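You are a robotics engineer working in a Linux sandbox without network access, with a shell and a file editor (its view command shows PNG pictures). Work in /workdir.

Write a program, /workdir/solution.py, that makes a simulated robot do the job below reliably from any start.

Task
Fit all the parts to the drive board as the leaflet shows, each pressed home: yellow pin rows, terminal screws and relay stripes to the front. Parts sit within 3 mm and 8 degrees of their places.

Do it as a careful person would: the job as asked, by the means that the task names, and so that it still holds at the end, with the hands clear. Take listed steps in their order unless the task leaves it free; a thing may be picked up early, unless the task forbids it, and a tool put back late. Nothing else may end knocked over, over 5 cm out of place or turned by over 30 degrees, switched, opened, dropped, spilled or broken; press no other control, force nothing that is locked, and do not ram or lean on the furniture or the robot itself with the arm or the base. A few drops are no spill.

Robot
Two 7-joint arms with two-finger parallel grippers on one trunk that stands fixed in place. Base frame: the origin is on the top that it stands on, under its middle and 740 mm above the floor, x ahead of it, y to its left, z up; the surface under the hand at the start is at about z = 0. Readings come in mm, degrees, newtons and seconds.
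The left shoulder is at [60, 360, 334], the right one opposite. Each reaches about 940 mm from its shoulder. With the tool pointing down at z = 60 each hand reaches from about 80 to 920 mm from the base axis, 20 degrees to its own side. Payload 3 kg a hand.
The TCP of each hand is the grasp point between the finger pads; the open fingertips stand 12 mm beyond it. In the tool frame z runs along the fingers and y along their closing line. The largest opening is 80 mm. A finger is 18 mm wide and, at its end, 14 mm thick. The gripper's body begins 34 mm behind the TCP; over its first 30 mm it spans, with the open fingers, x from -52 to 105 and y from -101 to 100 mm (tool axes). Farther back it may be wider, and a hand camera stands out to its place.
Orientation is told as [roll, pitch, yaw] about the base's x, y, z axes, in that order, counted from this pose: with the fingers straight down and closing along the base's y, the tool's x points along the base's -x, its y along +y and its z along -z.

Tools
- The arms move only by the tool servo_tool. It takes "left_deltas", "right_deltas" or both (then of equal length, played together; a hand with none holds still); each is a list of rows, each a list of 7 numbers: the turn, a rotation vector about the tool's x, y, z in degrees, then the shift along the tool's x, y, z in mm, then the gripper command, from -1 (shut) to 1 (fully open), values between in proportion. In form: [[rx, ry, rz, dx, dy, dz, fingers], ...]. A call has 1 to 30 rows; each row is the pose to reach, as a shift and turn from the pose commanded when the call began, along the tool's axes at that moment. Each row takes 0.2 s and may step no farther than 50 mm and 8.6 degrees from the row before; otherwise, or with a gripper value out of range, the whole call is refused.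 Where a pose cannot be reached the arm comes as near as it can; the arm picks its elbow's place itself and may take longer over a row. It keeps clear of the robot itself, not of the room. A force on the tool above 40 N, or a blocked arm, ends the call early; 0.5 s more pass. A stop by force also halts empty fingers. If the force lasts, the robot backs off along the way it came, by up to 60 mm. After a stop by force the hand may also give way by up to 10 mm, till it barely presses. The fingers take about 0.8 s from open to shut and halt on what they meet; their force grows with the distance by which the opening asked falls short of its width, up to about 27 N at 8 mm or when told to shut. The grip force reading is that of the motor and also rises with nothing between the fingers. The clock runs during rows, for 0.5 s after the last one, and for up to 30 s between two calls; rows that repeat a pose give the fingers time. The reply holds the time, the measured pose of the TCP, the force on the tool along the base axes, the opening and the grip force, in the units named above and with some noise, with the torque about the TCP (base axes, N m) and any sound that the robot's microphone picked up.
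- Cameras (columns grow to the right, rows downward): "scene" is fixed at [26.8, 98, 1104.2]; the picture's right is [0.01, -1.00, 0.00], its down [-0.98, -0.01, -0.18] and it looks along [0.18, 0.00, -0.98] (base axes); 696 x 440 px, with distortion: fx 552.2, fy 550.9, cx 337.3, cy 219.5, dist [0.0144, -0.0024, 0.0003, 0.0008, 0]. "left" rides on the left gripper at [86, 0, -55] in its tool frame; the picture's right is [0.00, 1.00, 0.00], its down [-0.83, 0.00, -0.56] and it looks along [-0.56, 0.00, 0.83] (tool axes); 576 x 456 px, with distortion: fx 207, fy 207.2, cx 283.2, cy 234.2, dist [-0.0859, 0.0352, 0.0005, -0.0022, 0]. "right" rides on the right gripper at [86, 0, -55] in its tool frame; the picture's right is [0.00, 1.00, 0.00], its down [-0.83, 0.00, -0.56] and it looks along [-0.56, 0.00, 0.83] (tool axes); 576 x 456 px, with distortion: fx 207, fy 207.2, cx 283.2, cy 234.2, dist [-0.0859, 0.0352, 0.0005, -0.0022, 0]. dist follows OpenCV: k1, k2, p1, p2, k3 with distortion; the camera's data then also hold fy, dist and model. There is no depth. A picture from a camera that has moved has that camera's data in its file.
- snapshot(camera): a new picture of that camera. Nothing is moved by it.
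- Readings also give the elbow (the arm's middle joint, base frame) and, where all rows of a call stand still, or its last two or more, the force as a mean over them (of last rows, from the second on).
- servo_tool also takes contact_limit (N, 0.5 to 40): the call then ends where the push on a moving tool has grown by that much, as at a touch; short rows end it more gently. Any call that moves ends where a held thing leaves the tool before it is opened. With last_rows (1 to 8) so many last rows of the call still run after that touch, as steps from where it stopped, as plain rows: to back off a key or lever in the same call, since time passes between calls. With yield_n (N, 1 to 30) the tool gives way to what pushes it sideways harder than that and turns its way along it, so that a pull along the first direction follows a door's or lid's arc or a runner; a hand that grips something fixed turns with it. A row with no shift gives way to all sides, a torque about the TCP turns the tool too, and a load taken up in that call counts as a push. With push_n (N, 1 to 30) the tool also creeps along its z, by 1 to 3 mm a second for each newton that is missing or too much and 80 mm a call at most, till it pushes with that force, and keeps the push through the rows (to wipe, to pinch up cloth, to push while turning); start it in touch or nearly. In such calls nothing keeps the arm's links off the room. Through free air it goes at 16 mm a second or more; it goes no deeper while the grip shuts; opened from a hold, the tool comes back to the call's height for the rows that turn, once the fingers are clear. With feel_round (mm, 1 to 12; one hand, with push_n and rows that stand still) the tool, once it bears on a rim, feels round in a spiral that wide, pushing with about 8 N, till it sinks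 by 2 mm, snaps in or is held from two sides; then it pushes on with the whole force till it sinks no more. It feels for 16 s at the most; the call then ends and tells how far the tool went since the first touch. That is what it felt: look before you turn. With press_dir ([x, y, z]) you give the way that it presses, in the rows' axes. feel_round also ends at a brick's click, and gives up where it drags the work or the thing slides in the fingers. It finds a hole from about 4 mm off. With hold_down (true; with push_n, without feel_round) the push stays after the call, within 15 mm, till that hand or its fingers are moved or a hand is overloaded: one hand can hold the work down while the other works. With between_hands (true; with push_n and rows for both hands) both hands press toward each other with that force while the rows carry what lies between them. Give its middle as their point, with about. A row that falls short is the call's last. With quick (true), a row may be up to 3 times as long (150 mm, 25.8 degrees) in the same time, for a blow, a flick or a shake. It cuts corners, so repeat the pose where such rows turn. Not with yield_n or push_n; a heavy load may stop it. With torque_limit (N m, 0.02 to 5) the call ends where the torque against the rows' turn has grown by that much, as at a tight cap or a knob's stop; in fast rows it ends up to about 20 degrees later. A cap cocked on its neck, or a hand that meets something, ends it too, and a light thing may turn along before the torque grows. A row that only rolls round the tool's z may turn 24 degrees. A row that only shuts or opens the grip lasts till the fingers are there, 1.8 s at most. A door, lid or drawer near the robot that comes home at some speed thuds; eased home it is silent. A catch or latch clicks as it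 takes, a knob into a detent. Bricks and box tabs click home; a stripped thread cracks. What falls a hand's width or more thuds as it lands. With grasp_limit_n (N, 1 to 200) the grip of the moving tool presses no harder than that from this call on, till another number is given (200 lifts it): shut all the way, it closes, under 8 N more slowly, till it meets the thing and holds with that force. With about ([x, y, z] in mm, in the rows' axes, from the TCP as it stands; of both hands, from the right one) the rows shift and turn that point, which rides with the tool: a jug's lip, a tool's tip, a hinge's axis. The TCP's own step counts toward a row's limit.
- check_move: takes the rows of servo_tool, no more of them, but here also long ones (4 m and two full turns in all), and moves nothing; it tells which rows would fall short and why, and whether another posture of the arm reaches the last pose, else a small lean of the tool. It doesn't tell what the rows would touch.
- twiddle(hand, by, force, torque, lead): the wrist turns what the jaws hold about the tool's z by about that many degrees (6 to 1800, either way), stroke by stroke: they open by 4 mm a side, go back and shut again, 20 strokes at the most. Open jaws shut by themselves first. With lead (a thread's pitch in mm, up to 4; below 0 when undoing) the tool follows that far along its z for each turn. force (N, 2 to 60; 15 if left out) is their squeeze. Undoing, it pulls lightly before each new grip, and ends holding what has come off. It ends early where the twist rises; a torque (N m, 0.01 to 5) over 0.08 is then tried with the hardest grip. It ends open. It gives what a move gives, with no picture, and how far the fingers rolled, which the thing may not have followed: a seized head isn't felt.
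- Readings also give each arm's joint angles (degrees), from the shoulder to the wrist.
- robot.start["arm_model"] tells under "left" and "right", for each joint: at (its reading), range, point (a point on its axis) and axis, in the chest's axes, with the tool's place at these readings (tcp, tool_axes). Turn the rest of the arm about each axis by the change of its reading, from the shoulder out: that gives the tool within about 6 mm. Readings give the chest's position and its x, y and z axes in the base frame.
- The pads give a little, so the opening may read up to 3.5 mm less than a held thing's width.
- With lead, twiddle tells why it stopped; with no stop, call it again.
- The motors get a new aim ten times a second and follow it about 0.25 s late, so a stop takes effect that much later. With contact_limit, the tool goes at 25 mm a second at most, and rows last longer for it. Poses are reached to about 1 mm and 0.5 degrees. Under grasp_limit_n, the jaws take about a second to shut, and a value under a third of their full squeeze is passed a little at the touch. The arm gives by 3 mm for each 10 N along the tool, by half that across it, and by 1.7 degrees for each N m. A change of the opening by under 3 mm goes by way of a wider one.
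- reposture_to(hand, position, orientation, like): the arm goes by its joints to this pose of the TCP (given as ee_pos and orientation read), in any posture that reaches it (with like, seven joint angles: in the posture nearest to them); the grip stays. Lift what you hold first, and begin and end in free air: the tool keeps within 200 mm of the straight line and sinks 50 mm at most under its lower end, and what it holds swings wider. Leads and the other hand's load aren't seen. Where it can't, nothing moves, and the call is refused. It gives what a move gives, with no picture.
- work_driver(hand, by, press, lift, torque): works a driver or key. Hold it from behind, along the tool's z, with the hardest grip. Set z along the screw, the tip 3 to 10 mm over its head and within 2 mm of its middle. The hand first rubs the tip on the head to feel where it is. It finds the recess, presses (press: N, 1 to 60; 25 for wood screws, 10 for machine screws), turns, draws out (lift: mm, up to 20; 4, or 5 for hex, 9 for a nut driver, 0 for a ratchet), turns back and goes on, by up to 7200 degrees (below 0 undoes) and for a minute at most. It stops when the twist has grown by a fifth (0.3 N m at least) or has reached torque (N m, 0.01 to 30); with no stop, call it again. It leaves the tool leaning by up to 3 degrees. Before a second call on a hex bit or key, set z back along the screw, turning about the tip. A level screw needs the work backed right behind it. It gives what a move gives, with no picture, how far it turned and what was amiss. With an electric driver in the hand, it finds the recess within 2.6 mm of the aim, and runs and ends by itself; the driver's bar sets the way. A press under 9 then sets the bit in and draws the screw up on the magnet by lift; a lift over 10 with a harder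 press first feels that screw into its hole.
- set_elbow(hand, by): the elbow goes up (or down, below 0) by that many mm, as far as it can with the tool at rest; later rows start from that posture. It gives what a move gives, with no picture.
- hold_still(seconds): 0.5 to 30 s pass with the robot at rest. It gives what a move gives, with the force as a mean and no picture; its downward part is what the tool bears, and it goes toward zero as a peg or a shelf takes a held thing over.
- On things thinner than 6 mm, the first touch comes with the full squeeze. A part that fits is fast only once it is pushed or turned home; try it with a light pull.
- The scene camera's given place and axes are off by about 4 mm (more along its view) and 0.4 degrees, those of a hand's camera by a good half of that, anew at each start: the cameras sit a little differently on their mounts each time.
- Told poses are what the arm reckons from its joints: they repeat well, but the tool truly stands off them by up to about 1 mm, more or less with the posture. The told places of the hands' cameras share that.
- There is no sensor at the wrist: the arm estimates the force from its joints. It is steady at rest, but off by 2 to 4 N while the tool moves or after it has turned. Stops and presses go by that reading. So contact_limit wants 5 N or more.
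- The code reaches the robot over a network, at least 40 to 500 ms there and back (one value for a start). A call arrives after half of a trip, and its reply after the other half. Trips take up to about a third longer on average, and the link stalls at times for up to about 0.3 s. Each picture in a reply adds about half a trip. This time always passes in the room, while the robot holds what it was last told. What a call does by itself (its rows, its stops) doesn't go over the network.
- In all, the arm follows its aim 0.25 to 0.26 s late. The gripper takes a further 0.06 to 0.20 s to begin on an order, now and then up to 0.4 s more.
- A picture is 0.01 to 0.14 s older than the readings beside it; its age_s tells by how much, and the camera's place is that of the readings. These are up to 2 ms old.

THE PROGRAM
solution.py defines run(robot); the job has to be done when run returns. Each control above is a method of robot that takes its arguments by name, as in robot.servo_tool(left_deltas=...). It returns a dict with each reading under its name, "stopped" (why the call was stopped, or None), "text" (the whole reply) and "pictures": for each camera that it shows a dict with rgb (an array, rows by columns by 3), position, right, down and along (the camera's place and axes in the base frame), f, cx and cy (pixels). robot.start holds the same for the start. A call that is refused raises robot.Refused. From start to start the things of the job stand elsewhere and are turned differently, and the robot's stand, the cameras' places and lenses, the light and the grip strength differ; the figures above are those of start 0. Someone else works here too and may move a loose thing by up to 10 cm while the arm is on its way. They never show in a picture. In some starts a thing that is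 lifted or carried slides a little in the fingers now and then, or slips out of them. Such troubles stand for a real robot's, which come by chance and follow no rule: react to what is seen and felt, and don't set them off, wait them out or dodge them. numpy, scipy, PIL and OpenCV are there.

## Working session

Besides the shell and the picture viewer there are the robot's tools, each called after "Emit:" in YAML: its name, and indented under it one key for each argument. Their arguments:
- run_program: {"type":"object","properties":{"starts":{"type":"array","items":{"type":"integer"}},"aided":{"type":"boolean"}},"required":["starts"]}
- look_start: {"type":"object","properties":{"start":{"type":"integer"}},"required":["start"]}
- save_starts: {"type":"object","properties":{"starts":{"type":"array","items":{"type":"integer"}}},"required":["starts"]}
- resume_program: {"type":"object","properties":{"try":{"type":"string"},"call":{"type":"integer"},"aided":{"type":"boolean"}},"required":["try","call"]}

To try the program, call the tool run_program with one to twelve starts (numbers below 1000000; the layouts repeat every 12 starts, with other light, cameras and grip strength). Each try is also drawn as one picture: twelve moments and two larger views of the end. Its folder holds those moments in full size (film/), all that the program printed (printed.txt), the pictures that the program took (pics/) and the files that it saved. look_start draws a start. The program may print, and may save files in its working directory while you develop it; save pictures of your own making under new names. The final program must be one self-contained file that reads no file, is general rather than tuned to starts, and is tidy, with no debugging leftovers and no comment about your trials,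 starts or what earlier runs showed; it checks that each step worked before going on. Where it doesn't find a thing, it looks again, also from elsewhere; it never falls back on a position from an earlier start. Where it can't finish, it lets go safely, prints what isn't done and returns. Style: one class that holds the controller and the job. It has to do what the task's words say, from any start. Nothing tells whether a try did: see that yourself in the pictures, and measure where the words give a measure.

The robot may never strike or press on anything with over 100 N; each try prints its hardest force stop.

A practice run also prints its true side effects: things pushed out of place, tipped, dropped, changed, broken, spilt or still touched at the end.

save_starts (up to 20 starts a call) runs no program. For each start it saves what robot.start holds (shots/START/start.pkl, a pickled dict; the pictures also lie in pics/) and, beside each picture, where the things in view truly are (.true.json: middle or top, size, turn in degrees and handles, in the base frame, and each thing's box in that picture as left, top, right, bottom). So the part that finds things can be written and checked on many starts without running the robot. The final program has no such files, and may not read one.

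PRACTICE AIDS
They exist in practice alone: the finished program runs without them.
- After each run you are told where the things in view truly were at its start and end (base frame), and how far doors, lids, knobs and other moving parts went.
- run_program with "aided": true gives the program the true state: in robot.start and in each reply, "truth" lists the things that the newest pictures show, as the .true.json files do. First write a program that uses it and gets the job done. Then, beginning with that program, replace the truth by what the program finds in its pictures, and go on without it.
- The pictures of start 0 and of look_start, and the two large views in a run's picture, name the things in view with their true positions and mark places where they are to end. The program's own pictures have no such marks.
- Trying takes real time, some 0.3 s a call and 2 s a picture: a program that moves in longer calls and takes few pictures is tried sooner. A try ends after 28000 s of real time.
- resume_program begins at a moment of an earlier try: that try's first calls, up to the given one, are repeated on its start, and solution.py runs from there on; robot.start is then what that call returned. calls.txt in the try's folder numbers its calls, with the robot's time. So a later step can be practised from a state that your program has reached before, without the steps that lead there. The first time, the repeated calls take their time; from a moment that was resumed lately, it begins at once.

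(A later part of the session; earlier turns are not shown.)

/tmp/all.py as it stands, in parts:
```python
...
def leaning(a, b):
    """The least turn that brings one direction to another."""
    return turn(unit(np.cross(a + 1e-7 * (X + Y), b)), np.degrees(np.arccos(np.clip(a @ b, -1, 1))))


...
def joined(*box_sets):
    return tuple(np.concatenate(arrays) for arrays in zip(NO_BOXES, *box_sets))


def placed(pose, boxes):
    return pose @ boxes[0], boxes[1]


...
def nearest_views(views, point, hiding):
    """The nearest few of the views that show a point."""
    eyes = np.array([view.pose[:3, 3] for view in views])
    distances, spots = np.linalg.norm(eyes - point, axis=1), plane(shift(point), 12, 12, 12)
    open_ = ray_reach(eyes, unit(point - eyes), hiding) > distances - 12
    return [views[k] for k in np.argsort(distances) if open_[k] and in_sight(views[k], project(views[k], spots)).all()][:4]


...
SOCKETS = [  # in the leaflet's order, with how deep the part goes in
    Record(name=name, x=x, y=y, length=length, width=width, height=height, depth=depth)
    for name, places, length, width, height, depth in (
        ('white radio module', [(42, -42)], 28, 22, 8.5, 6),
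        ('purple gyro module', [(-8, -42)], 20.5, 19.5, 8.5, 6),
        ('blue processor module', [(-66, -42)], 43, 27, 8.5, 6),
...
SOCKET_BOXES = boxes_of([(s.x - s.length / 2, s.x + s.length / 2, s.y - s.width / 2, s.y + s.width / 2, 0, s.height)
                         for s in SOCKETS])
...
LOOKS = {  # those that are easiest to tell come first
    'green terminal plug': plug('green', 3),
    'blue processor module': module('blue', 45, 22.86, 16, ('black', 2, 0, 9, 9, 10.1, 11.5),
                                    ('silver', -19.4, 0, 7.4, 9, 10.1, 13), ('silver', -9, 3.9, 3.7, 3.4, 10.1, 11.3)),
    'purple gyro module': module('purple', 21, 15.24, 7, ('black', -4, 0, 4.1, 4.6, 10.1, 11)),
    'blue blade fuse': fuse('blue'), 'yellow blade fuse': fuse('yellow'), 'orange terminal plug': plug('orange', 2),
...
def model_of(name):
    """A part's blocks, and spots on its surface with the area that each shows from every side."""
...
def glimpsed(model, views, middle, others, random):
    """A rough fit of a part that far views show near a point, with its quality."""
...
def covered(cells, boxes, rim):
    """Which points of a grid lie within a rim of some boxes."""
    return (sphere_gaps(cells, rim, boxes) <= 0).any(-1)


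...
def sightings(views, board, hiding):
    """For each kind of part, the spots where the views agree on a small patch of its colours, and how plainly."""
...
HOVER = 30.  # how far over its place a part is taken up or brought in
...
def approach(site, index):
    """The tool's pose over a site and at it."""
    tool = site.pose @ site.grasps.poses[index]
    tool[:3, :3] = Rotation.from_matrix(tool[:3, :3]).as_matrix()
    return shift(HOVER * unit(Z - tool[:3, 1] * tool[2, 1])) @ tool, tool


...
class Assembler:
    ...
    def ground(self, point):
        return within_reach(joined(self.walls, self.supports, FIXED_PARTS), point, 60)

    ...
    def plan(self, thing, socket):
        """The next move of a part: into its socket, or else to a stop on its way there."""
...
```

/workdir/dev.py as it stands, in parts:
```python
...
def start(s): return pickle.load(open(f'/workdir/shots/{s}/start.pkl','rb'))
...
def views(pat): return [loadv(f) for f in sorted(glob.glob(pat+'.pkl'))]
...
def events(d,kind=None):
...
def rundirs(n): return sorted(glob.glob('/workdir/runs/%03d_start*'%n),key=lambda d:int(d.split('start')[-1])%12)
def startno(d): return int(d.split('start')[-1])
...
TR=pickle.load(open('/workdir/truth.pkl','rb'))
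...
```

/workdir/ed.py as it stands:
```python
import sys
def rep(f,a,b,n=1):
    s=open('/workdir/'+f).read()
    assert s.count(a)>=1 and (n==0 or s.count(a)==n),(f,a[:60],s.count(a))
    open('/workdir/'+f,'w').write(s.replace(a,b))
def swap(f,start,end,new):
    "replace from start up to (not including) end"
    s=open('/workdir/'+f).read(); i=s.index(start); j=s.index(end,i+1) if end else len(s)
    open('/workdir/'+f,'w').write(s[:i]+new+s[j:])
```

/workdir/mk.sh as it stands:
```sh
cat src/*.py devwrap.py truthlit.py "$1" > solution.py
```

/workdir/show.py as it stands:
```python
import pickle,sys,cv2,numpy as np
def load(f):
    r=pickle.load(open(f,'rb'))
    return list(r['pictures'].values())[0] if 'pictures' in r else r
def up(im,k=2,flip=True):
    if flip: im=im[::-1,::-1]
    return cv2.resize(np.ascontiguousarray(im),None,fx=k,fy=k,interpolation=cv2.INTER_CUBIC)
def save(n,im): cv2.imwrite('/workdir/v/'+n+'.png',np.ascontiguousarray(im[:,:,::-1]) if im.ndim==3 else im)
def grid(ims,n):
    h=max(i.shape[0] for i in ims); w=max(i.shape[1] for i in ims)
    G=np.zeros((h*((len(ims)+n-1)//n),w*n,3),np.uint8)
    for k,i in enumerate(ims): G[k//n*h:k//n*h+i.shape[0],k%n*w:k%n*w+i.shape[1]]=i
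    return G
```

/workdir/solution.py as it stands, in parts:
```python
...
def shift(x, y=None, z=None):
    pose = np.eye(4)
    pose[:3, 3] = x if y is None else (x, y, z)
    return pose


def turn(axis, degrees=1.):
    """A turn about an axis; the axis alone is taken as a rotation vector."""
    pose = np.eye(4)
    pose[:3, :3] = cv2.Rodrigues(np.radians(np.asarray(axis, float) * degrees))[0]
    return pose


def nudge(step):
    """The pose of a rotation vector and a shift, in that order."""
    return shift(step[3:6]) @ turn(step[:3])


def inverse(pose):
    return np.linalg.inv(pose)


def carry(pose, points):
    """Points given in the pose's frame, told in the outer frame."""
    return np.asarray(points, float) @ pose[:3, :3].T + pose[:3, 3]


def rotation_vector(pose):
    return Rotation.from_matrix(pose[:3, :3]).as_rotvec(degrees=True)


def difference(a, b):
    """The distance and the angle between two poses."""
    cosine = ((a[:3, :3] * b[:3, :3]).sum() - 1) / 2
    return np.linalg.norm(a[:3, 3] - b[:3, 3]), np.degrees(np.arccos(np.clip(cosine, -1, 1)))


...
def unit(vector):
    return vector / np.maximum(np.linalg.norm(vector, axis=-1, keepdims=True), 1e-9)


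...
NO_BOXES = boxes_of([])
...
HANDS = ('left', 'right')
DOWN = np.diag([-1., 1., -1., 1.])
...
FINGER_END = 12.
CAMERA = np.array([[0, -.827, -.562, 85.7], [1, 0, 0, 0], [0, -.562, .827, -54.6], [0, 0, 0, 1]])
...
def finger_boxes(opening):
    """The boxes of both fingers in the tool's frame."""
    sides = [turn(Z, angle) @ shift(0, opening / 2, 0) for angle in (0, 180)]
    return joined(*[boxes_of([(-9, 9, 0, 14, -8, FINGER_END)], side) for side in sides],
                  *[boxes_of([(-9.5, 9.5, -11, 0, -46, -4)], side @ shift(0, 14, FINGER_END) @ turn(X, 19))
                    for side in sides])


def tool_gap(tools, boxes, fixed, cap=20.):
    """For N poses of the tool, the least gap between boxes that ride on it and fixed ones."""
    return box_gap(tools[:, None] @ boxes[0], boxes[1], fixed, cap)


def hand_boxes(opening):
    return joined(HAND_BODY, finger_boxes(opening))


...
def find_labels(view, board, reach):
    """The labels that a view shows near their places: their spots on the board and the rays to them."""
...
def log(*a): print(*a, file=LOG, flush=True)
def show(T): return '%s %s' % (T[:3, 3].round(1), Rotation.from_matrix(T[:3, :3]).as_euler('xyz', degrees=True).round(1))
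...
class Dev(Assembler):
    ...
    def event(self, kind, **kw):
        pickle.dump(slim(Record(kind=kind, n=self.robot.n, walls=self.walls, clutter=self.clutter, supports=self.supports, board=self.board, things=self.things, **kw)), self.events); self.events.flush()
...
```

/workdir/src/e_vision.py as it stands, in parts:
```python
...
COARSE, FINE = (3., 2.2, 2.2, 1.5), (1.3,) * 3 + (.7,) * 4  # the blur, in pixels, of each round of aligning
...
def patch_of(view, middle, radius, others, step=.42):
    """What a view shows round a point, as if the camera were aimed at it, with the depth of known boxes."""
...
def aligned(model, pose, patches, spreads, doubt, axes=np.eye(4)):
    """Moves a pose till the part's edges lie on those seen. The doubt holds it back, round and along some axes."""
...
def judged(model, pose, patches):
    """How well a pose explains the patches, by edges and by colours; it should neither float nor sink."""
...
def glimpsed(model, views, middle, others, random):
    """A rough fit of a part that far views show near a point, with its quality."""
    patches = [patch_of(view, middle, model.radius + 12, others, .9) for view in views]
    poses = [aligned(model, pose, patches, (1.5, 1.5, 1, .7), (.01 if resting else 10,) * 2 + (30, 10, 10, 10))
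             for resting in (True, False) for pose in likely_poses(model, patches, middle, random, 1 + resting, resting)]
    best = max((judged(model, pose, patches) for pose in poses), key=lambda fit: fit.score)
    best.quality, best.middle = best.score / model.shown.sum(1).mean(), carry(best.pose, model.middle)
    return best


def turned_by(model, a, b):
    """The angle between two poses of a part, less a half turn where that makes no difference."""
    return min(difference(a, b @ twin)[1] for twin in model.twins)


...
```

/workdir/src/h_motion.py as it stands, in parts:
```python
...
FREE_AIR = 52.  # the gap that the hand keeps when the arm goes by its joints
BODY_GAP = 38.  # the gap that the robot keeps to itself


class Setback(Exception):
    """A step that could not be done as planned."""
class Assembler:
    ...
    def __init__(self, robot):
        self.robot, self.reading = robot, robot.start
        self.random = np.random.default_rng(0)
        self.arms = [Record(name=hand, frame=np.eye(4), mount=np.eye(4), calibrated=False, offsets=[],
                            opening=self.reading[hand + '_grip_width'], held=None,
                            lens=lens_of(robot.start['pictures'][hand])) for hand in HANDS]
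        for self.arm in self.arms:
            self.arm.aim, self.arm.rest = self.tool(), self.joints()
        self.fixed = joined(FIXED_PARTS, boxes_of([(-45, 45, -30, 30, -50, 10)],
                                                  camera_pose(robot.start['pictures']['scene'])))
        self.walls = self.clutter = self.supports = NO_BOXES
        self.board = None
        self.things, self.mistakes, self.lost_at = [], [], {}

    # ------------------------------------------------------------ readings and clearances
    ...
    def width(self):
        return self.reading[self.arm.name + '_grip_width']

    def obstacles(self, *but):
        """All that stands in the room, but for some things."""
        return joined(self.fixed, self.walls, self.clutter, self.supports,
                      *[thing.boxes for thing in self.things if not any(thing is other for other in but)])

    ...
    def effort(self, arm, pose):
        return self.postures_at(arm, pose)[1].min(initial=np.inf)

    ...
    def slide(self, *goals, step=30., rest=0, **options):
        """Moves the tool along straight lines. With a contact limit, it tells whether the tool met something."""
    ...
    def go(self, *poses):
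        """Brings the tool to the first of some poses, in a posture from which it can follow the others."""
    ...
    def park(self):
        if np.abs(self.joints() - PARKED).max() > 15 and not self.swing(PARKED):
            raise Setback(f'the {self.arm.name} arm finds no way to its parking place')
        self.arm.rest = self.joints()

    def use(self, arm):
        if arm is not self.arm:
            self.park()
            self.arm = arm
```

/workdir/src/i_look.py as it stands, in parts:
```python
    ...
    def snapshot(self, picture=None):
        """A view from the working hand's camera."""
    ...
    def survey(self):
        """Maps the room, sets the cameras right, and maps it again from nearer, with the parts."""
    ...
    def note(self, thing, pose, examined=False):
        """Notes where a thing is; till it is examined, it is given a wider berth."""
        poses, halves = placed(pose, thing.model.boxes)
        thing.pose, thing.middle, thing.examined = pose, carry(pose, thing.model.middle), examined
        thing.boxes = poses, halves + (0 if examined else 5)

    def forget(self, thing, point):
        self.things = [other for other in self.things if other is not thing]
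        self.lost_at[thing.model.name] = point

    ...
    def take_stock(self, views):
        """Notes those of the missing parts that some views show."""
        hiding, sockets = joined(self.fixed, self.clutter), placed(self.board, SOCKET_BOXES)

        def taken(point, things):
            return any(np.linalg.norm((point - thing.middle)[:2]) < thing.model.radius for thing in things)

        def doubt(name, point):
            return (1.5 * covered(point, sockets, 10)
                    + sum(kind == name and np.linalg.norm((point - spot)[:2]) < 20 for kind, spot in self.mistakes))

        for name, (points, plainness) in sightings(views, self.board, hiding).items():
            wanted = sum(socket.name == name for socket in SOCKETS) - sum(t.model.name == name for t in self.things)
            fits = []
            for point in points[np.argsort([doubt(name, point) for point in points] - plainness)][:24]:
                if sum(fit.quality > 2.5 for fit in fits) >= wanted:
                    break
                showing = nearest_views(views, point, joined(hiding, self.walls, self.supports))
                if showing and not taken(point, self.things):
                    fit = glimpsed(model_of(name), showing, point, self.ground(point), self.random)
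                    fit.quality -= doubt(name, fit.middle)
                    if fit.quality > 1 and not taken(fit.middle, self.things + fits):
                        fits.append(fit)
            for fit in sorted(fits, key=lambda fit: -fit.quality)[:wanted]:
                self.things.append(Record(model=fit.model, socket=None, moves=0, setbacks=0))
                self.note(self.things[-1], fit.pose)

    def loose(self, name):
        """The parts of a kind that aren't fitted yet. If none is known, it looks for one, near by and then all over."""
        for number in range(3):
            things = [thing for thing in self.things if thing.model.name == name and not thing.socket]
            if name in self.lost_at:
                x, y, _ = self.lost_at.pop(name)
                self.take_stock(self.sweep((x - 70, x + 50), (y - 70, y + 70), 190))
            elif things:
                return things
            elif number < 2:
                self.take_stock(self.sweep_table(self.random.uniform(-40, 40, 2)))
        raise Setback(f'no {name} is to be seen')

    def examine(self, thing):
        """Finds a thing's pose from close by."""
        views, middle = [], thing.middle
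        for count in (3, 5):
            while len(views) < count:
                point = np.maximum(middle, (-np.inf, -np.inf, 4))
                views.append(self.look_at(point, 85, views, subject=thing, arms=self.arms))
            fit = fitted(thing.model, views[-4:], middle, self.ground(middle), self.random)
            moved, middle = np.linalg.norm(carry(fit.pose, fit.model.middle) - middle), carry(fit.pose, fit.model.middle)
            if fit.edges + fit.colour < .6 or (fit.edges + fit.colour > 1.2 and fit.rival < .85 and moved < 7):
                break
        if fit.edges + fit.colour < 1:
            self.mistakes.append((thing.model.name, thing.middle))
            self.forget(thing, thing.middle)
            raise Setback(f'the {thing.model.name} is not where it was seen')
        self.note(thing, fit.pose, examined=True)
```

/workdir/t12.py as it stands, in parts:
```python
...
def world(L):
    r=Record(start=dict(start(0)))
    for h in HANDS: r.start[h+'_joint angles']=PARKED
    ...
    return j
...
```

```bash
cd /workdir && cat > t15.py <<'EOF'
# cache glimpses of all candidates
from t12 import *
def job(d):
    L=startno(d)%12; j=world(L); j.things=[]; e=events(d,'survey')[0]; hiding=joined(j.fixed,j.clutter); out=[]; sockets=placed(j.board,SOCKET_BOXES)
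    for n,(P,v) in sightings(e.near,j.board,hiding).items():
        db=1.5*covered(P,sockets,10)
        for r,i in enumerate(np.argsort(db-v)[:24 if 'relay' in n or 'driver' in n else 8]):
            V=nearest_views(e.near,P[i],joined(hiding,j.walls,j.supports))
            if not V: continue
            f=glimpsed(model_of(n),V,P[i],j.ground(P[i]),j.random); t=min((u for u in TR[L] if u['name'] in LOOKS),key=lambda t:np.linalg.norm(f.middle-t['centre'])); dd=np.linalg.norm(f.middle-t['centre'])
            f.model=n; vars(f).update(L=L,rank=r,point=P[i],plain=v[i],db=db[i],true=t['name'] if dd<22 else '',dd=dd,tc=t['centre']); out.append(f)
    return out
if __name__=='__main__': pickle.dump(sum(Pool(2).map(job,rundirs(15),1),[]),open('glimpse.pkl','wb'))
EOF
time python3 t15.py; cat > t16.py <<'EOF'
from dev import *
O=pickle.load(open('glimpse.pkl','rb'))
for n in LOOKS:
    T=sorted([o for o in O if o.model==n==o.true],key=lambda o:o.quality); F=sorted([o for o in O if o.model==n!=o.true],key=lambda o:-o.quality)
    print(n,len({(o.L,tuple(o.tc)) for o in T}),'ranks',sorted(o.rank for o in T)[-4:],'err',np.sort([o.dd for o in T])[-4:].round(),'med %.1f'%np.median([o.quality for o in T]))
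    print('   T',' '.join('L%d %.1f(%.1f,%.1f)p%.1f d%.0f'%(o.L,o.quality,o.edges,o.colour,o.plain,o.dd) for o in T[:5])); print('   F',' '.join('L%d %.1f(%.1f,%.1f)p%.1f%s'%(o.L,o.quality,o.edges,o.colour,o.plain-o.db,o.true[:7]) for o in F[:6]))
EOF
python3 t16.py
```

```text
green terminal plug 36 ranks [2, 2, 2, 2] err [2. 4. 6. 6.] med 4.1
   T L11 1.8(1.2,1.0)p2.7 d6 L10 1.9(1.3,1.0)p2.7 d6 L6 2.5(2.1,0.8)p2.6 d4 L3 2.6(1.7,1.0)p3.1 d2 L5 2.9(2.4,1.1)p3.1 d1
   F L4 2.5(4.2,-0.4)p0.9yellow  L8 2.2(3.7,-0.4)p1.1yellow  L0 1.8(0.5,0.8)p2.0 L5 1.6(2.4,-0.6)p1.1purple  L1 1.4(1.3,0.4)p0.9 L8 1.4(0.3,0.8)p1.9
blue processor module 12 ranks [0, 0, 0, 1] err [ 2.  2.  4. 13.] med 4.1
   T L7 2.2(1.6,0.4)p1.9 d13 L3 2.6(1.2,0.7)p2.4 d4 L8 3.3(1.5,0.7)p1.9 d2 L10 3.6(1.5,0.8)p1.8 d1 L4 4.0(1.7,0.9)p1.9 d2
   F L7 1.0(3.6,-1.0)p0.7red bla L6 0.9(2.8,0.0)p1.5blue bl L11 0.9(3.1,0.3)p0.6yellow  L9 0.9(2.5,0.4)p1.3blue bl L0 0.9(2.7,0.3)p1.4blue bl L1 0.8(2.0,0.1)p1.3blue bl
purple gyro module 12 ranks [0, 0, 0, 0] err [ 3.  6. 13. 15.] med 4.6
   T L1 2.8(0.9,0.9)p2.2 d2 L0 3.1(1.6,0.7)p2.2 d1 L10 3.2(1.4,0.7)p2.2 d1 L2 3.7(1.8,0.7)p2.0 d3 L9 3.9(1.6,0.8)p2.1 d15
   F L7 3.2(6.4,-0.6)p0.8red bla L3 3.1(3.5,-0.3)p0.9orange  L3 3.1(4.2,0.7)p0.8yellow  L11 2.9(4.4,0.5)p0.8yellow  L8 2.9(5.9,-0.6)p0.8red bla L10 2.8(2.3,0.2)p1.1red dri
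blue blade fuse 12 ranks [2, 2, 2, 2] err [1. 1. 1. 7.] med 6.4
   T L7 3.4(1.9,0.6)p2.2 d7 L8 4.6(2.3,0.9)p2.6 d1 L9 5.6(3.2,0.8)p2.9 d1 L2 5.6(2.8,1.5)p3.2 d1 L3 5.8(3.1,1.1)p3.1 d1
   F L7 7.0(6.2,-0.4)p0.8red bla L1 6.5(4.9,-0.2)p0.8red bla L5 4.5(2.2,0.9)p3.6blue pr L5 4.3(1.9,1.0)p2.9blue pr L1 4.0(2.0,0.8)p3.6blue pr L8 3.9(2.8,0.0)p1.4purple 
yellow blade fuse 12 ranks [0, 0, 1, 1] err [1. 1. 1. 2.] med 7.6
   T L0 6.0(3.4,0.9)p1.9 d0 L2 6.6(3.3,1.4)p2.9 d1 L7 7.0(3.6,1.5)p3.2 d1 L6 7.0(4.0,1.5)p2.4 d1 L9 7.2(3.6,1.5)p3.2 d1
   F L3 4.0(5.1,0.1)p1.7orange  L10 3.6(1.7,0.8)p3.3red dri L2 3.6(4.4,-0.3)p1.0orange  L7 3.4(3.2,1.5)p1.3 L4 3.2(4.3,-0.1)p1.4orange  L10 3.2(1.7,0.6)p1.3white r
orange terminal plug 12 ranks [0, 0, 0, 0] err [2. 2. 2. 3.] med 5.0
   T L9 3.6(3.5,0.8)p2.9 d2 L10 3.8(3.1,1.1)p3.1 d1 L11 4.3(4.1,0.9)p2.8 d2 L8 4.6(4.5,1.0)p2.7 d2 L0 4.6(3.9,1.3)p3.0 d1
   F L8 3.7(6.2,-0.6)p0.8red bla L10 3.7(3.4,0.2)p1.7yellow  L1 3.6(3.7,-0.1)p1.1yellow  L9 3.4(3.6,0.1)p1.5yellow  L5 3.2(3.2,-0.2)p1.4yellow  L3 3.0(3.9,-0.0)p1.3yellow 
white radio module 12 ranks [0, 0, 0, 1] err [1. 1. 1. 5.] med 4.7
   T L7 2.8(1.5,0.9)p2.0 d5 L9 4.2(1.6,1.4)p2.1 d1 L11 4.2(1.4,1.5)p2.2 d1 L0 4.4(1.5,1.7)p2.1 d0 L2 4.6(1.6,1.6)p2.8 d1
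   F L5 5.0(3.4,0.4)p1.3black r L4 4.9(3.5,0.4)p1.5black r L10 4.8(3.7,0.6)p1.5black r L0 4.8(3.4,0.2)p1.3black r L2 4.8(3.0,0.4)p1.4black r L11 4.5(3.7,0.4)p1.4black r
red blade fuse 12 ranks [0, 0, 1, 2] err [1. 1. 1. 2.] med 8.7
   T L4 5.8(4.4,0.9)p2.8 d1 L3 7.4(4.4,1.1)p3.1 d1 L9 7.6(3.9,1.4)p3.0 d1 L11 8.0(4.6,0.9)p1.6 d1 L6 8.3(5.3,1.1)p2.6 d1
   F L0 4.9(9.1,0.1)p1.4 L1 4.8(3.8,0.1)p1.2black r L4 4.8(8.7,-0.1)p1.3 L10 4.5(8.7,-0.1)p1.1 L9 4.4(8.5,-0.4)p1.5 L0 4.3(3.9,0.3)p1.5black r
black relay 24 ranks [6, 6, 19, 21] err [ 9. 10. 16. 22.] med 3.5
   T L1 0.3(0.2,0.2)p1.0 d22 L5 1.4(1.0,0.8)p0.8 d16 L3 1.9(1.0,1.0)p2.7 d10 L8 2.0(1.8,1.0)p1.5 d9 L11 2.2(2.1,0.5)p2.3 d4
   F L1 4.0(2.4,1.3)p2.4 L11 1.9(2.2,0.1)p0.6 L10 1.9(1.7,1.2)p1.1white r L11 1.9(1.2,1.4)p1.7white r L3 1.8(1.1,1.2)p1.4white r L4 1.7(2.6,0.4)p1.8red dri
red driver module 36 ranks [3, 4, 5, 6] err [4. 4. 5. 5.] med 3.4
   T L9 1.3(1.0,0.0)p1.4 d4 L1 1.8(1.2,0.3)p2.3 d3 L2 1.9(1.4,0.1)p1.4 d5 L8 2.0(1.4,0.5)p2.0 d2 L2 2.0(1.3,0.4)p1.5 d3
   F L8 5.0(2.9,0.7)p0.8black r L8 4.9(4.3,0.7)p1.8red bla L1 4.9(3.7,0.3)p1.1black r L5 4.8(3.5,0.4)p0.9black r L7 4.8(4.6,0.6)p1.9red bla L3 4.8(2.9,0.5)p0.8black r
real	6m9.669s
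user	12m5.699s
sys	0m1.806s
```

```bash
cd /workdir && cat > t16.py <<'EOF'
from dev import *
O=pickle.load(open('glimpse.pkl','rb'))
def taken(p,T): return any(np.linalg.norm((p-t.middle)[:2])<model_of(t.model).radius for t in T)
tot=0; M={n:([],[]) for n in LOOKS}
for L in range(12):
    things=[]
    for n in LOOKS:
        want=sum(s.name==n for s in SOCKETS); fits=[]; k=0
        for o in [o for o in O if o.L==L and o.model==n]:
            if k>=want+2 and sum(f.merit>3.5 for f in fits)>=want: break
            if taken(o.point,things): continue
            o.merit=o.plain-o.db+o.quality/2*np.clip(.6+o.colour/2,.2,1); k+=1; tot+=1
            if not taken(o.middle,things+fits): fits.append(o); M[n][o.true!=n].append((round(o.merit,1),L,o.true[:7]))
        for f in sorted(fits,key=lambda f:-f.merit)[:want]:
            things.append(f)
            if f.true!=n: print(L,n,f.true,f.middle,f.merit)
print(tot/12)
for n in M: print(n,sorted(M[n][0])[:4],sorted(M[n][1])[::-1][:4])
EOF
python3 t16.py
```

```text
1 black relay  [372.94 -25.26   6.82] 4.409562826156616
5 black relay  [644.61 639.23   1.  ] 2.72157432964789
47.833333333333336
green terminal plug [(3.7, 10, 'green t'), (3.7, 11, 'green t'), (3.8, 6, 'green t'), (4.4, 3, 'green t')] [(2.9, 0, ''), (2.8, 9, ''), (2.7, 9, ''), (2.6, 8, '')]
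blue processor module [(3.5, 8, 'blue pr'), (3.5, 10, 'blue pr'), (3.6, 3, 'blue pr'), (3.8, 4, 'blue pr')] [(1.8, 10, 'blue bl'), (1.8, 6, 'blue bl'), (1.8, 2, 'blue bl'), (1.7, 9, 'blue bl')]
purple gyro module [(3.6, 1, 'purple '), (3.7, 0, 'purple '), (3.7, 10, 'purple '), (3.8, 2, 'purple ')] [(2.2, 3, 'yellow '), (2.1, 10, 'red dri'), (2.1, 8, 'yellow '), (2.0, 7, 'yellow ')]
blue blade fuse [(3.8, 7, 'blue bl'), (4.3, 4, 'blue bl'), (4.9, 8, 'blue bl'), (5.1, 11, 'blue bl')] [(2.6, 3, ''), (2.4, 1, 'red bla'), (2.1, 7, 'red bla'), (1.4, 3, 'orange ')]
yellow blade fuse [(4.9, 0, 'yellow '), (5.9, 6, 'yellow '), (6.2, 2, 'yellow '), (6.6, 4, 'yellow ')] [(5.1, 10, 'red dri'), (4.1, 2, 'red dri'), (4.0, 11, 'red dri'), (4.0, 6, 'red dri')]
orange terminal plug [(4.7, 9, 'orange '), (4.9, 11, 'orange '), (5.0, 5, 'orange '), (5.0, 8, 'orange ')] [(3.3, 10, 'red dri'), (2.8, 8, 'red dri'), (2.7, 2, 'red dri'), (2.6, 7, 'red dri')]
white radio module [(3.4, 7, 'white r'), (4.2, 9, 'white r'), (4.3, 0, 'white r'), (4.3, 8, 'white r')] [(3.2, 11, 'black r'), (3.1, 3, 'black r'), (2.8, 9, 'black r'), (2.8, 1, 'red dri')]
red blade fuse [(5.6, 11, 'red bla'), (5.7, 4, 'red bla'), (5.8, 0, 'red bla'), (6.8, 3, 'red bla')] [(3.4, 10, 'red dri'), (3.4, 1, 'red dri'), (3.3, 4, 'red dri'), (3.2, 7, 'red dri')]
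black relay [(1.5, 5, 'black r'), (2.5, 6, 'black r'), (2.5, 7, 'black r'), (2.5, 8, 'black r')] [(4.4, 1, ''), (2.7, 5, ''), (2.7, 3, ''), (2.6, 2, '')]
red driver module [(1.8, 9, 'red dri'), (2.0, 2, 'red dri'), (2.3, 0, 'red dri'), (2.3, 2, 'red dri')] [(1.5, 3, ''), (1.5, 0, ''), (1.4, 9, ''), (1.3, 10, '')]
```

```bash
cd /workdir && cat > a.py <<'EOF'
from ed import *
swap('src/i_look.py','        def doubt(name, point):','    def loose(','''        for name, (points, plainness) in sightings(views, self.board, hiding).items():
            wanted = sum(socket.name == name for socket in SOCKETS) - sum(t.model.name == name for t in self.things)
            plainness -= 1.5 * covered(points, sockets, 10) + covered(points, self.clutter, 0)
            plainness -= 2 * sum(np.linalg.norm((points - spot)[:, :2], axis=1) < 20 for spot in self.mistakes[name])
            fits = []
            for index in np.argsort(-plainness)[:24 if wanted else 0]:
                point = points[index]
                showing = nearest_views(views, point, joined(hiding, self.walls, self.supports))
                if showing and not taken(point, self.things):
                    fit = glimpsed(model_of(name), showing, point, self.ground(point), self.random)
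                    fit.merit += plainness[index]
                    fits += [] if taken(fit.middle, self.things + fits) else [fit]
                if len(fits) >= wanted + 2 and sum(fit.merit > 3.5 for fit in fits) >= wanted:
                    break
            for fit in sorted((fit for fit in fits if fit.merit > 1.2), key=lambda fit: -fit.merit)[:wanted]:
                self.things.append(Record(model=fit.model, socket=None, moves=0, setbacks=0))
                self.note(self.things[-1], fit.pose)

''')
rep('src/i_look.py',"self.mistakes.append((thing.model.name, thing.middle))","self.mistakes[thing.model.name].append(thing.middle)")
rep('src/i_look.py',"            fit = fitted(thing.model, views[-4:]","            middle = glimpsed(thing.model, views[-4:], middle, self.ground(middle), self.random).middle\n            fit = fitted(thing.model, views[-4:]")
rep('src/h_motion.py',"        self.things, self.mistakes, self.lost_at = [], [], {}\n","        self.things, self.lost_at, self.mistakes = [], {}, {name: [] for name in LOOKS}\n")
rep('src/e_vision.py',"    best.quality, best.middle = best.score / model.shown.sum(1).mean(), carry(best.pose, model.middle)\n","    best.middle = carry(best.pose, model.middle)\n    best.merit = best.score / model.shown.sum(1).mean() * np.clip(.3 + best.colour / 4, .1, .5)\n")
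rep('src/e_vision.py',"A rough fit of a part that far views show near a point, with its quality.","A rough fit of a part that lies somewhere near a point, with its merit.")
open('src/k_handle.py','w').write('''
    # ------------------------------------------------------------ handling

    def force(self):
        return np.array(self.reading[self.arm.name + '_force'], float)

    def lower(self, goal):
        """Brings the tool gently to a pose, or till it touches something; tells how far short it is."""
        back = unit(self.arm.aim[:3, 3] - goal[:3, 3])
        self.slide(*[shift(back * left) @ goal for left in (8, 5.5, 3.5, 2, 1, 0)], step=5, rest=1, contact_limit=9)
        return (self.tool() - goal)[:3, 3] @ back

    def push(self, depth, force):
        """Pushes down till the tool bears with a force or has sunk by a depth, and eases off. Tells how low it came."""
        top, idle, load = self.tool()[2, 3], self.force(), np.zeros(3)
        give = GIVE * (1 + self.arm.aim[2, 2] ** 2)
        for _ in range(12):
            if load[2] > force or top - self.tool()[2, 3] > depth:
                break
            self.slide(shift(*GIVE * load[:2] / 2, give * (load[2] - force - 2)) @ self.arm.aim, step=.8, rest=2)
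            load = self.force() - idle
        lowest = self.tool()
        self.slide(shift(0, 0, give * max(load[2] - 1, 0)) @ self.arm.aim, step=2)
        return lowest

    def grip(self, opening):
        self.arm.opening = float(opening)
        self.slide()

    def seen_again(self, view, model, pose, doubt, axes=np.eye(4)):
        """The fit of a part that one view shows near a pose, close to the fingers."""
        middle, fingers = carry(pose, model.middle), placed(self.tool(), finger_boxes(round(self.width() + .5)))
        view = Record(**{**vars(view), 'clear': np.ones_like(view.clear)})
        patches = [patch_of(view, middle, model.radius + 8, joined(self.ground(middle), fingers))]
        return judged(model, aligned(model, pose, patches, COARSE + FINE, doubt, axes), patches)

    def pick(self, thing, move):
        model, grasps = thing.model, move.start.grasps
        hover, tool = approach(move.start, move.index)
        self.use(move.arm)
        self.arm.opening = float(move.start.openings[move.index])
        self.go(hover, tool)
        fit = self.seen_again(self.snapshot(), model, thing.pose, (.01, .01, 5, 2, 2, .01))
        if difference(fit.pose, thing.pose)[0] > 3 or fit.edges + fit.colour < .5:
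            raise Setback(f'the {model.name} has moved')
        if self.lower(tool) < 2.5:
            self.grip(0)
            if -3.5 < self.width() - grasps.width[move.index] < 1.5 and self.width() > 1.5:
                off = inverse(tool) @ self.tool()
                gripped = tool @ nudge(np.r_[rotation_vector(off), off[:3, 3]] * (0, 1, 0, 1, 0, 1))
                self.arm.held = Record(thing=thing, model=model, move=move, pose=inverse(gripped) @ move.start.pose)
                thing.boxes = NO_BOXES
            else:
                self.grip(move.start.openings[move.index])
        self.slide(hover, step=6)
        if not self.arm.held:
            raise Setback(f'the fingers missed the {model.name}')

    def check_hold(self, view):
        """Sees how the held part sits in the fingers; tells how far it has slid and turned."""
        held, tool = self.arm.held, self.tool()
        if self.width() < 1.5:
            raise Setback(f'the {held.model.name} has left the fingers')
        sight = unit((carry(held.pose, held.model.middle) - CAMERA[:3, 3]) * (1, 0, 1))
        fit = self.seen_again(view, held.model, tool @ held.pose, (.3, 3, .3, 3, .3, .1), tool @ leaning(Z, sight))
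        before, held.pose = held.pose, inverse(tool) @ fit.pose
        return difference(*[pose @ shift(held.model.middle) for pose in (before, held.pose)])

    def board_offset(self, view):
        """How far the board's print is off its place in a view."""
        normal, pull = np.eye(3) / 4, np.zeros(3)
        for spot, ray in find_labels(view, self.board, 3):
            ray = unit(view.pose[:3, :3] @ ray)
            across = np.eye(3) - np.outer(ray, ray)
            miss = across @ (view.pose[:3, 3] - carry(self.board, spot))
            normal, pull = normal + across / (1 + miss @ miss), pull + miss / (1 + miss @ miss)
        return np.linalg.solve(normal, pull)

    def let_go(self, site):
        held, self.arm.held = self.arm.held, None
        pose = self.tool() @ held.pose
        self.grip(site.openings[held.move.index])
        hover, tool = approach(site, held.move.index)
        self.note(held.thing, pose)
        self.slide(hover @ inverse(tool) @ self.arm.aim, step=8)

    def set_down(self, site):
        held = self.arm.held
        hover, tool = approach(site, held.move.index)
        self.go(hover, tool)
        self.check_hold(self.snapshot())
        sunk = site.corners[:, 2].min() - carry(tool @ held.pose, held.model.corners)[..., 2].min()
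        self.lower(shift(0, 0, sunk - .3) @ tool)
        self.let_go(site)

    def insert(self, site, socket):
        """Feels the held part into its socket."""
        held = self.arm.held
        self.go(*approach(site, held.move.index))
        view = self.snapshot()
        self.check_hold(view)
        home = shift(self.board_offset(view)) @ site.pose
        across = unit(self.arm.aim[:3, 1] * (1, 1, 0))
        for offset in SEARCH:
            over = shift(offset[0] * np.cross(across, Z) + offset[1] * across + (socket.depth + 1.5) * Z)
            over = over @ home @ inverse(held.pose)
            self.slide(shift(0, 0, 2) @ over, step=6, contact_limit=12)
            self.arm.aim = self.tool()
            self.slide(over, rest=3)
            lowest = self.push(socket.depth + 4, 17)
            self.check_hold(self.snapshot())
            if (lowest @ held.pose - home)[2, 3] < socket.depth - 2.5:
                return self.let_go(site)
            self.slide(shift(0, 0, 4) @ self.arm.aim, step=2)
        raise Setback(f'the {held.model.name} does not go into its socket')

    def press(self, thing, socket):
        """Presses a part home with the shut fingertips, and feels how high it stands."""
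        model, home = thing.model, self.home(socket)
        top = model.high[(np.maximum(model.low, -model.high)[:, :2] < 6).all(1), 2].max()
        tools = np.array([home @ shift(0, 0, top + FINGER_END) @ turn(Z, yaw) @ DOWN for yaw in range(0, 360, 30)])
        gaps = tool_gap(tools, hand_boxes(0), self.obstacles(thing), 3)
        _, _, arm, tool = min((self.effort(arm, tool) + 60 * (arm is not self.arm) - 40 * gap, number, arm, tool)
                              for number, (arm, (tool, gap)) in enumerate(itertools.product(self.arms, zip(tools, gaps))))
        self.use(arm)
        arm.opening = 0.
        self.go(shift(0, 0, HOVER) @ tool, tool)
        self.lower(shift(0, 0, max((thing.pose - home)[2, 3], 0) + 2) @ tool)
        proud = (self.push(socket.depth + 5, 26) - tool)[2, 3]
        self.slide(shift(0, 0, HOVER) @ tool, step=10)
        if abs(proud) > 1.8:
            raise Setback(f'the {model.name} stands {proud:.1f} mm off its height')
        thing.socket = socket
        self.note(thing, home, examined=True)

    # ------------------------------------------------------------ the job

    def sits_in(self, thing, socket):
        home = self.home(socket)
        x, y, z = carry(inverse(home), thing.middle) - thing.model.middle
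        return np.hypot(x, y) < 1.8 and z < socket.depth - 1.5 and turned_by(thing.model, thing.pose, home) < 10

    def advance(self, thing, socket):
        """Takes a part one step toward being home in a socket."""
        for other in sorted(self.things, key=lambda other: other is not thing):
            if not other.examined and np.linalg.norm(other.middle - thing.middle) < 35 + other.model.radius:
                self.examine(other)
        if self.sits_in(thing, socket):
            return self.press(thing, socket)
        move = self.plan(thing, socket)
        self.pick(thing, move)
        thing.moves += 1
        return self.insert(move.goal, socket) if move.goal.in_socket else self.set_down(move.goal)

    def recover(self):
        """After a setback, puts back what the hand holds, or notes that it is gone."""
        arm = self.arm
        for _ in range(3):
            with contextlib.suppress(Setback):
                if arm.held:
                    self.slide(rest=3)
                    if self.width() > 1.5:
                        self.set_down(arm.held.move.start)
                    else:
                        self.forget(arm.held.thing, arm.aim[:3, 3])
                        arm.held = None

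    def fill(self, socket):
        """Fits a part to a socket; tells whether that worked."""
        for _ in range(10):
            thing = None
            try:
                thing = min(self.loose(socket.name), key=lambda thing: 100 * (thing.setbacks - thing.moves)
                            + np.linalg.norm(thing.middle - self.home(socket)[:3, 3]))
                self.advance(thing, socket)
                if thing.socket:
                    return True
            except Setback as setback:
                print('Setback:', setback)
                if not thing:
                    break
                thing.setbacks, thing.examined = thing.setbacks + 1, False
                self.recover()
        return False

    def work(self):
        self.survey()
        empty = SOCKETS
        for _ in range(2):
            empty = [socket for socket in empty if not self.fill(socket)]
        self.park()
        for socket in empty:
            print(f'Not done: a {socket.name} is not fitted.')
''')
rep('src/h_motion.py',"BODY_GAP = 38.  # the gap that the robot keeps to itself\n","""BODY_GAP = 38.  # the gap that the robot keeps to itself
GIVE = .15  # how far the arm gives across the tool for each newton; along the tool it is twice that
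SEARCH = ((0, 0), (2, 0), (-2, 0), (0, 1.3), (0, -1.3), (4, 0), (-4, 0))  # along the pads, and across them
""")
EOF
python3 a.py; cat > e10.py <<'EOF'

def wrap(name, after=None, before=None):
    inner = getattr(Assembler, name)
    def method(self, *a, **kw):
        if before: before(self, *a, **kw)
        r = inner(self, *a, **kw)
        if after: after(self, r, *a, **kw)
        return r
    setattr(Dev, name, method)
def yt(P): return np.degrees([np.arctan2(P[1, 0], P[0, 0]), np.arccos(np.clip(P[2, 2], -1, 1))])
def versus(j, model, pose):
    c = carry(pose, model.middle); T = [t for t in j.robot.truth or [] if t['name'] == model.name]
    t = min(T, key=lambda t: np.linalg.norm(c - t['centre']), default=None)
    return '%s %s' % (c.round(1), yt(pose).round(1)) + (' TRUE %s %s %s' % (t['centre'], t['yaw'], t['tilt']) if t else '')
def tilt(T): return np.degrees(np.arccos(min(1, -T[2, 2]))) * np.sign(T[2, 0])
def desc(p):
    g = p.start.grasps; i = p.index; G = g.poses[i]
    return '%s %s c%.1f w%.1f width %.1f G %s [%.0f %.1f s%.0f]>[%.0f %.1f s%.0f]' % (p.arm.name, 'xyz'[np.abs(G[:3, 1]).argmax()], p.cost, g.weakness[i], g.width[i], G[:3, 3], *[x for s in (p.start, p.goal) for x in (tilt(s.pose @ G), s.costs[i], s.strains[p.arm.name, g.way[i]])]) + (' skew%d' % p.start.skew if p.start.skew else '') + (' SOCKET' if p.goal.in_socket else ' @%s t%.0f' % (p.goal.pose[:3, 3].round().astype(int), yt(p.goal.pose)[1]))
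def stock(j, r, views):
    j.event('stock', views=views, truth=j.robot.truth)
    for t in j.things:
        if not t.examined: log('STOCK', t.model.name, t.middle)
wrap('take_stock', stock)
wrap('fill', before=lambda j, s: log('FILL', s.name, s.x, s.y), after=lambda j, r, s: log('FILLED' if r else 'UNFILLED', s.name))
wrap('plan', lambda j, r, t, s: log('PLAN', desc(r)), lambda j, t, s: j.event('plan', thing=t, socket=s, bare=j.bare, arm=j.arm.name, joints=[j.reading[h + '_joint angles'] for h in HANDS]))
def again(j, f, view, model, pose, doubt, axes=np.eye(4)):
    T = j.tool(); d = inverse(T)[:3, :3] @ (carry(f.pose, model.middle) - carry(pose, model.middle)); r = inverse(T)[:3, :3] @ rotation_vector(f.pose @ inverse(pose))
    log('AGAIN', 'held' if j.arm.held else '', 'd', d, 'r', r, 'e%.1f c%.1f' % (f.edges, f.colour), versus(j, model, f.pose))
    j.event('again', view=view, model=model, pose=pose, fit=f, tool=T, width=j.width(), held=bool(j.arm.held), truth=j.robot.truth)
wrap('seen_again', again)
wrap('board_offset', lambda j, r, v: log('OFFSET', r.round(2), len(find_labels(v, j.board, 3))))
wrap('push', lambda j, r, d, f: log('PUSHED %.1f' % (j.top - r[2, 3])), lambda j, d, f: (setattr(j, 'top', j.tool()[2, 3]), log('PUSH', d, f)))
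wrap('lower', lambda j, r, g: log('LOWERED %.1f' % r))
wrap('press', before=lambda j, t, s: log('PRESS'))
wrap('calibrate', lambda j, r: log('CAL', j.arm.name, show(j.arm.frame), show(j.arm.mount), show(j.board)))
_fitted = fitted
def fitted(model, views, middle, others, random):
    f = _fitted(model, views, middle, others, random)
    log('FIT', model.name, 'e%.1f c%.1f r%.2f' % (f.edges, f.colour, f.rival), 'rest' * f.resting, versus(JOB, model, f.pose))
    JOB.event('fit', views=views, middle=middle, fit=f, model=model, truth=JOB.robot.truth)
    return f
def run(robot):
    global JOB
    JOB = Dev(robot)
    try: JOB.work()
    except Exception:
        import traceback; log(traceback.format_exc()); raise
EOF
sh mk.sh e10.py; python3 -c "import ast;ast.parse(open('solution.py').read())"
```

```text
(no output)
```

Emit:
run_program:
  starts: [0,1]
  aided: true

```text
start 0: the program ran to its end; ended at 5184 s after 2481 calls; force stops 3, the hardest at 44 N; side effects: pressed on wallx+ with the arm or base; picture: runs/016_start0/film.png
truly, at the start (base frame, mm): blue processor module middle [225.0, 228.0, 20.0], turned -19.0 degrees; purple gyro module middle [417.0, 501.0, 5.0], turned 83.0 degrees; white radio module middle [194.0, 424.0, 6.0], turned -70.0 degrees; red driver module middle [445.0, 360.0, 11.0], turned 20.0 degrees; green terminal plug middle [214.0, 157.0, 6.0], turned 84.0 degrees; red driver module middle [442.0, 452.0, 11.0], turned -8.0 degrees; green terminal plug middle [256.0, -167.0, 10.0], turned -68.0 degrees; red driver module middle [418.0, 19.0, 11.0], turned 131.0 degrees; green terminal plug middle [149.0, 106.0, 10.0], turned 160.0 degrees; orange terminal plug middle [185.0, -167.0, 10.0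], turned 58.0 degrees; black relay middle [428.0, -65.0, 23.0], turned -90.0 degrees; black relay middle [426.0, -244.0, 18.0], turned -82.0 degrees; red blade fuse middle [290.0, -275.0, 2.0], turned 140.0 degrees; blue blade fuse middle [475.0, -54.0, 2.0], turned -94.0 degrees; yellow blade fuse middle [417.0, 45.0, 2.0], turned 43.0 degrees; leaflet middle [584.0, 209.0, 133.0], turned -87.0 degrees
truly, at the end (base frame, mm): blue processor module middle [278.0, 206.0, 30.0], turned -90.0 degrees; purple gyro module middle [278.0, 148.0, 29.0], turned -90.0 degrees; white radio module middle [278.0, 98.0, 28.0], turned -90.0 degrees; red driver module middle [328.0, 224.0, 33.0], turned -90.0 degrees; green terminal plug middle [374.0, 225.0, 32.0], turned -89.0 degrees; red driver module middle [444.0, 452.0, 11.0], turned 8.0 degrees; green terminal plug middle [374.0, 144.0, 32.0], turned -90.0 degrees; red driver module middle [328.0, 184.0, 33.0], turned -90.0 degrees; green terminal plug middle [374.0, 184.0, 32.0], turned -91.0 degrees; orange terminal plug middle [374.0, 50.0, 32.0], turned -90.0 degrees; black relay middle [372.0, 98.0, 40.0], turned -90.0 degrees; black relay middle [328.0, 98.0, 40.0], turned -90.0 degrees; red blade fuse middle [338.0, 50.0, 33.0], turned 90.0 degrees; blue blade fuse middle [306.0, 51.0, 33.0], turned 90.0 degrees; yellow blade fuse middle [274.0, 51.0, 33.0], turned -90.0 degrees
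: the blue processor module stands -2.4 mm off its height
Setback: the blue processor module stands -3.0 mm off its height
Setback: the blue processor module stands -2.9 mm off its height
Setback: the blue processor module stands -2.7 mm off its height
Setback: the blue processor module stands -2.7 mm off its height
Setback: the left arm finds no way there
Setback: no camera can get a view
Setback: the left arm finds no way there
Setback: the left arm finds no way there
Setback: no camera can get a view
Setback: the left arm finds no way there
Setback: no camera can get a view
Setback: the left arm finds no way there
Setback: no camera can get a view
Setback: the left arm finds no way there
Setback: no camera can get a view
Setback: no camera can get a view
Setback: no camera can get a view
Setback: no camera can get a view
Setback: the left arm finds no way there
Setback: no camera can get a view
Setback: the left arm finds no way there
Setback: no camera can get a view
Setback: the left arm finds no way there
Setback: no camera can get a view
Setback: no camera can get a view
Setback: the left arm finds no way there
Setback: no camera can get a view
Setback: the left arm finds no way there
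Setback: the left arm finds no way there
Setback: the left arm finds no way there
Setback: no camera can get a view
Setback: the left arm finds no way there
Setback: the left arm finds no way there
Setback: no camera can get a view
Setback: no camera can get a view
Setback: no camera can get a view
Setback: no camera can get a view
Setback: no camera can get a view
Setback: no camera can get a view
Setback: no camera can get a view
Setback: no camera can get a view
Setback: no camera can get a view
Setback: no camera can get a view
Setback: no camera can get a view
Setback: no camera can get a view
Setback: no camera can get a view
Setback: no camera can get a view
Setback: no camera can get a view
Setback: no camera can get a view
Setback: no camera can get a view
Setback: no camera can get a view
Setback: no camera can get a view
Setback: the black relay is not where it was seen
Setback: the black relay has moved
Not done: a white radio module is not fitted.
Not done: a purple gyro module is not fitted.
Not done: a blue processor module is not fitted.
Not done: a red driver module is not fitted.
Not done: a red driver module is not fitted.
Not done: a red driver module is not fitted.
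Not done: a yellow blade fuse is not fitted.
Not done: a black relay is not fitted.

start 1: the program ran to its end; ended at 3537 s after 1662 calls; force stops 0; side effects: none; picture: runs/016_start1/film.png
truly, at the start (base frame, mm): blue processor module middle [431.0, 295.0, 7.0], turned -100.0 degrees; purple gyro module middle [352.0, 391.0, 19.0], turned 164.0 degrees; white radio module middle [416.0, 85.0, 9.0], turned -12.0 degrees; red driver module middle [455.0, 416.0, 11.0], turned 18.0 degrees; green terminal plug middle [138.0, 27.0, 10.0], turned -34.0 degrees; red driver module middle [398.0, 517.0, 11.0], turned -117.0 degrees; green terminal plug middle [397.0, -133.0, 10.0], turned 74.0 degrees; red driver module middle [454.0, 485.0, 11.0], turned 167.0 degrees; green terminal plug middle [281.0, -264.0, 10.0], turned -93.0 degrees; orange terminal plug middle [264.0, -222.0, 10.0], turned 16.0 degrees; black relay middle [390.0, 7.0, 24.0], turned -13.0 degrees; black relay middle [323.0, -108.0, 23.0], turned 86.0 degrees; red blade fuse middle [141.0, 94.0, 2.0], turned 47.0 degrees; blue blade fuse middle [408.0, -96.0, 2.0], turned 79.0 degrees; yellow blade fuse middle [434.0, 183.0, 2.0], turned -115.0 degrees; leaflet middle [587.0, 79.0, 133.0], turned -95.0 degrees
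truly, at the end (base frame, mm): blue processor module middle [278.0, 207.0, 30.0], turned -90.0 degrees; purple gyro module middle [278.0, 148.0, 30.0], turned -90.0 degrees; white radio module middle [278.0, 98.0, 28.0], turned -90.0 degrees; red driver module middle [328.0, 224.0, 33.0], turned -90.0 degrees; green terminal plug middle [374.0, 225.0, 32.0], turned -90.0 degrees; red driver module middle [328.0, 144.0, 33.0], turned -90.0 degrees; green terminal plug middle [374.0, 185.0, 32.0], turned -90.0 degrees; red driver module middle [328.0, 184.0, 33.0], turned -90.0 degrees; green terminal plug middle [374.0, 144.0, 32.0], turned -90.0 degrees; orange terminal plug middle [374.0, 50.0, 32.0], turned -90.0 degrees; black relay middle [328.0, 98.0, 44.0], turned -90.0 degrees; black relay middle [372.0, 98.0, 40.0], turned -90.0 degrees; blue blade fuse middle [306.0, 50.0, 33.0], turned -90.0 degrees; yellow blade fuse middle [274.0, 50.0, 33.0], turned 90.0 degrees
camera can get a view
Setback: no camera can get a view
Setback: no camera can get a view
Setback: the left arm did not move: it found no way there; nothing moved
Setback: the black relay is not where it was seen
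Setback: the left arm finds no way there
Setback: the left arm finds no way there
Setback: the green terminal plug is not where it was seen
Setback: no camera can get a view
Setback: the black relay is not where it was seen
Setback: no camera can get a view
Setback: no camera can get a view
Setback: the black relay is not where it was seen
Setback: the black relay has moved
Setback: the black relay has moved
Setback: no camera can get a view
Setback: no camera can get a view
Setback: no camera can get a view
Setback: no camera can get a view
Setback: no camera can get a view
Setback: no camera can get a view
Setback: no camera can get a view
Setback: no camera can get a view
Setback: no camera can get a view
Setback: no camera can get a view
Setback: no camera can get a view
Setback: no camera can get a view
Setback: no camera can get a view
Setback: no camera can get a view
Setback: no camera can get a view
Setback: no camera can get a view
Setback: no camera can get a view
Setback: no camera can get a view
Setback: no camera can get a view
Setback: no camera can get a view
Setback: no camera can get a view
Setback: no camera can get a view
Setback: the red driver module stands -2.0 mm off its height
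Setback: the red driver module stands -2.2 mm off its height
Setback: the red driver module stands -1.9 mm off its height
Setback: the red driver module stands -2.2 mm off its height
Setback: the red driver module stands -1.8 mm off its height
Setback: no camera can get a view
Setback: no camera can get a view
Setback: no camera can get a view
Setback: no camera can get a view
Setback: no camera can get a view
Setback: no camera can get a view
Setback: no camera can get a view
Setback: no camera can get a view
Setback: no camera can get a view
Setback: no camera can get a view
Setback: no camera can get a view
Setback: no camera can get a view
Setback: no camera can get a view
Setback: no camera can get a view
Setback: no camera can get a view
Setback: no camera can get a view
Setback: no camera can get a view
Setback: no camera can get a view
Setback: no camera can get a view
Not done: a white radio module is not fitted.
Not done: a purple gyro module is not fitted.
Not done: a yellow blade fuse is not fitted.
Not done: a black relay is not fitted.
```

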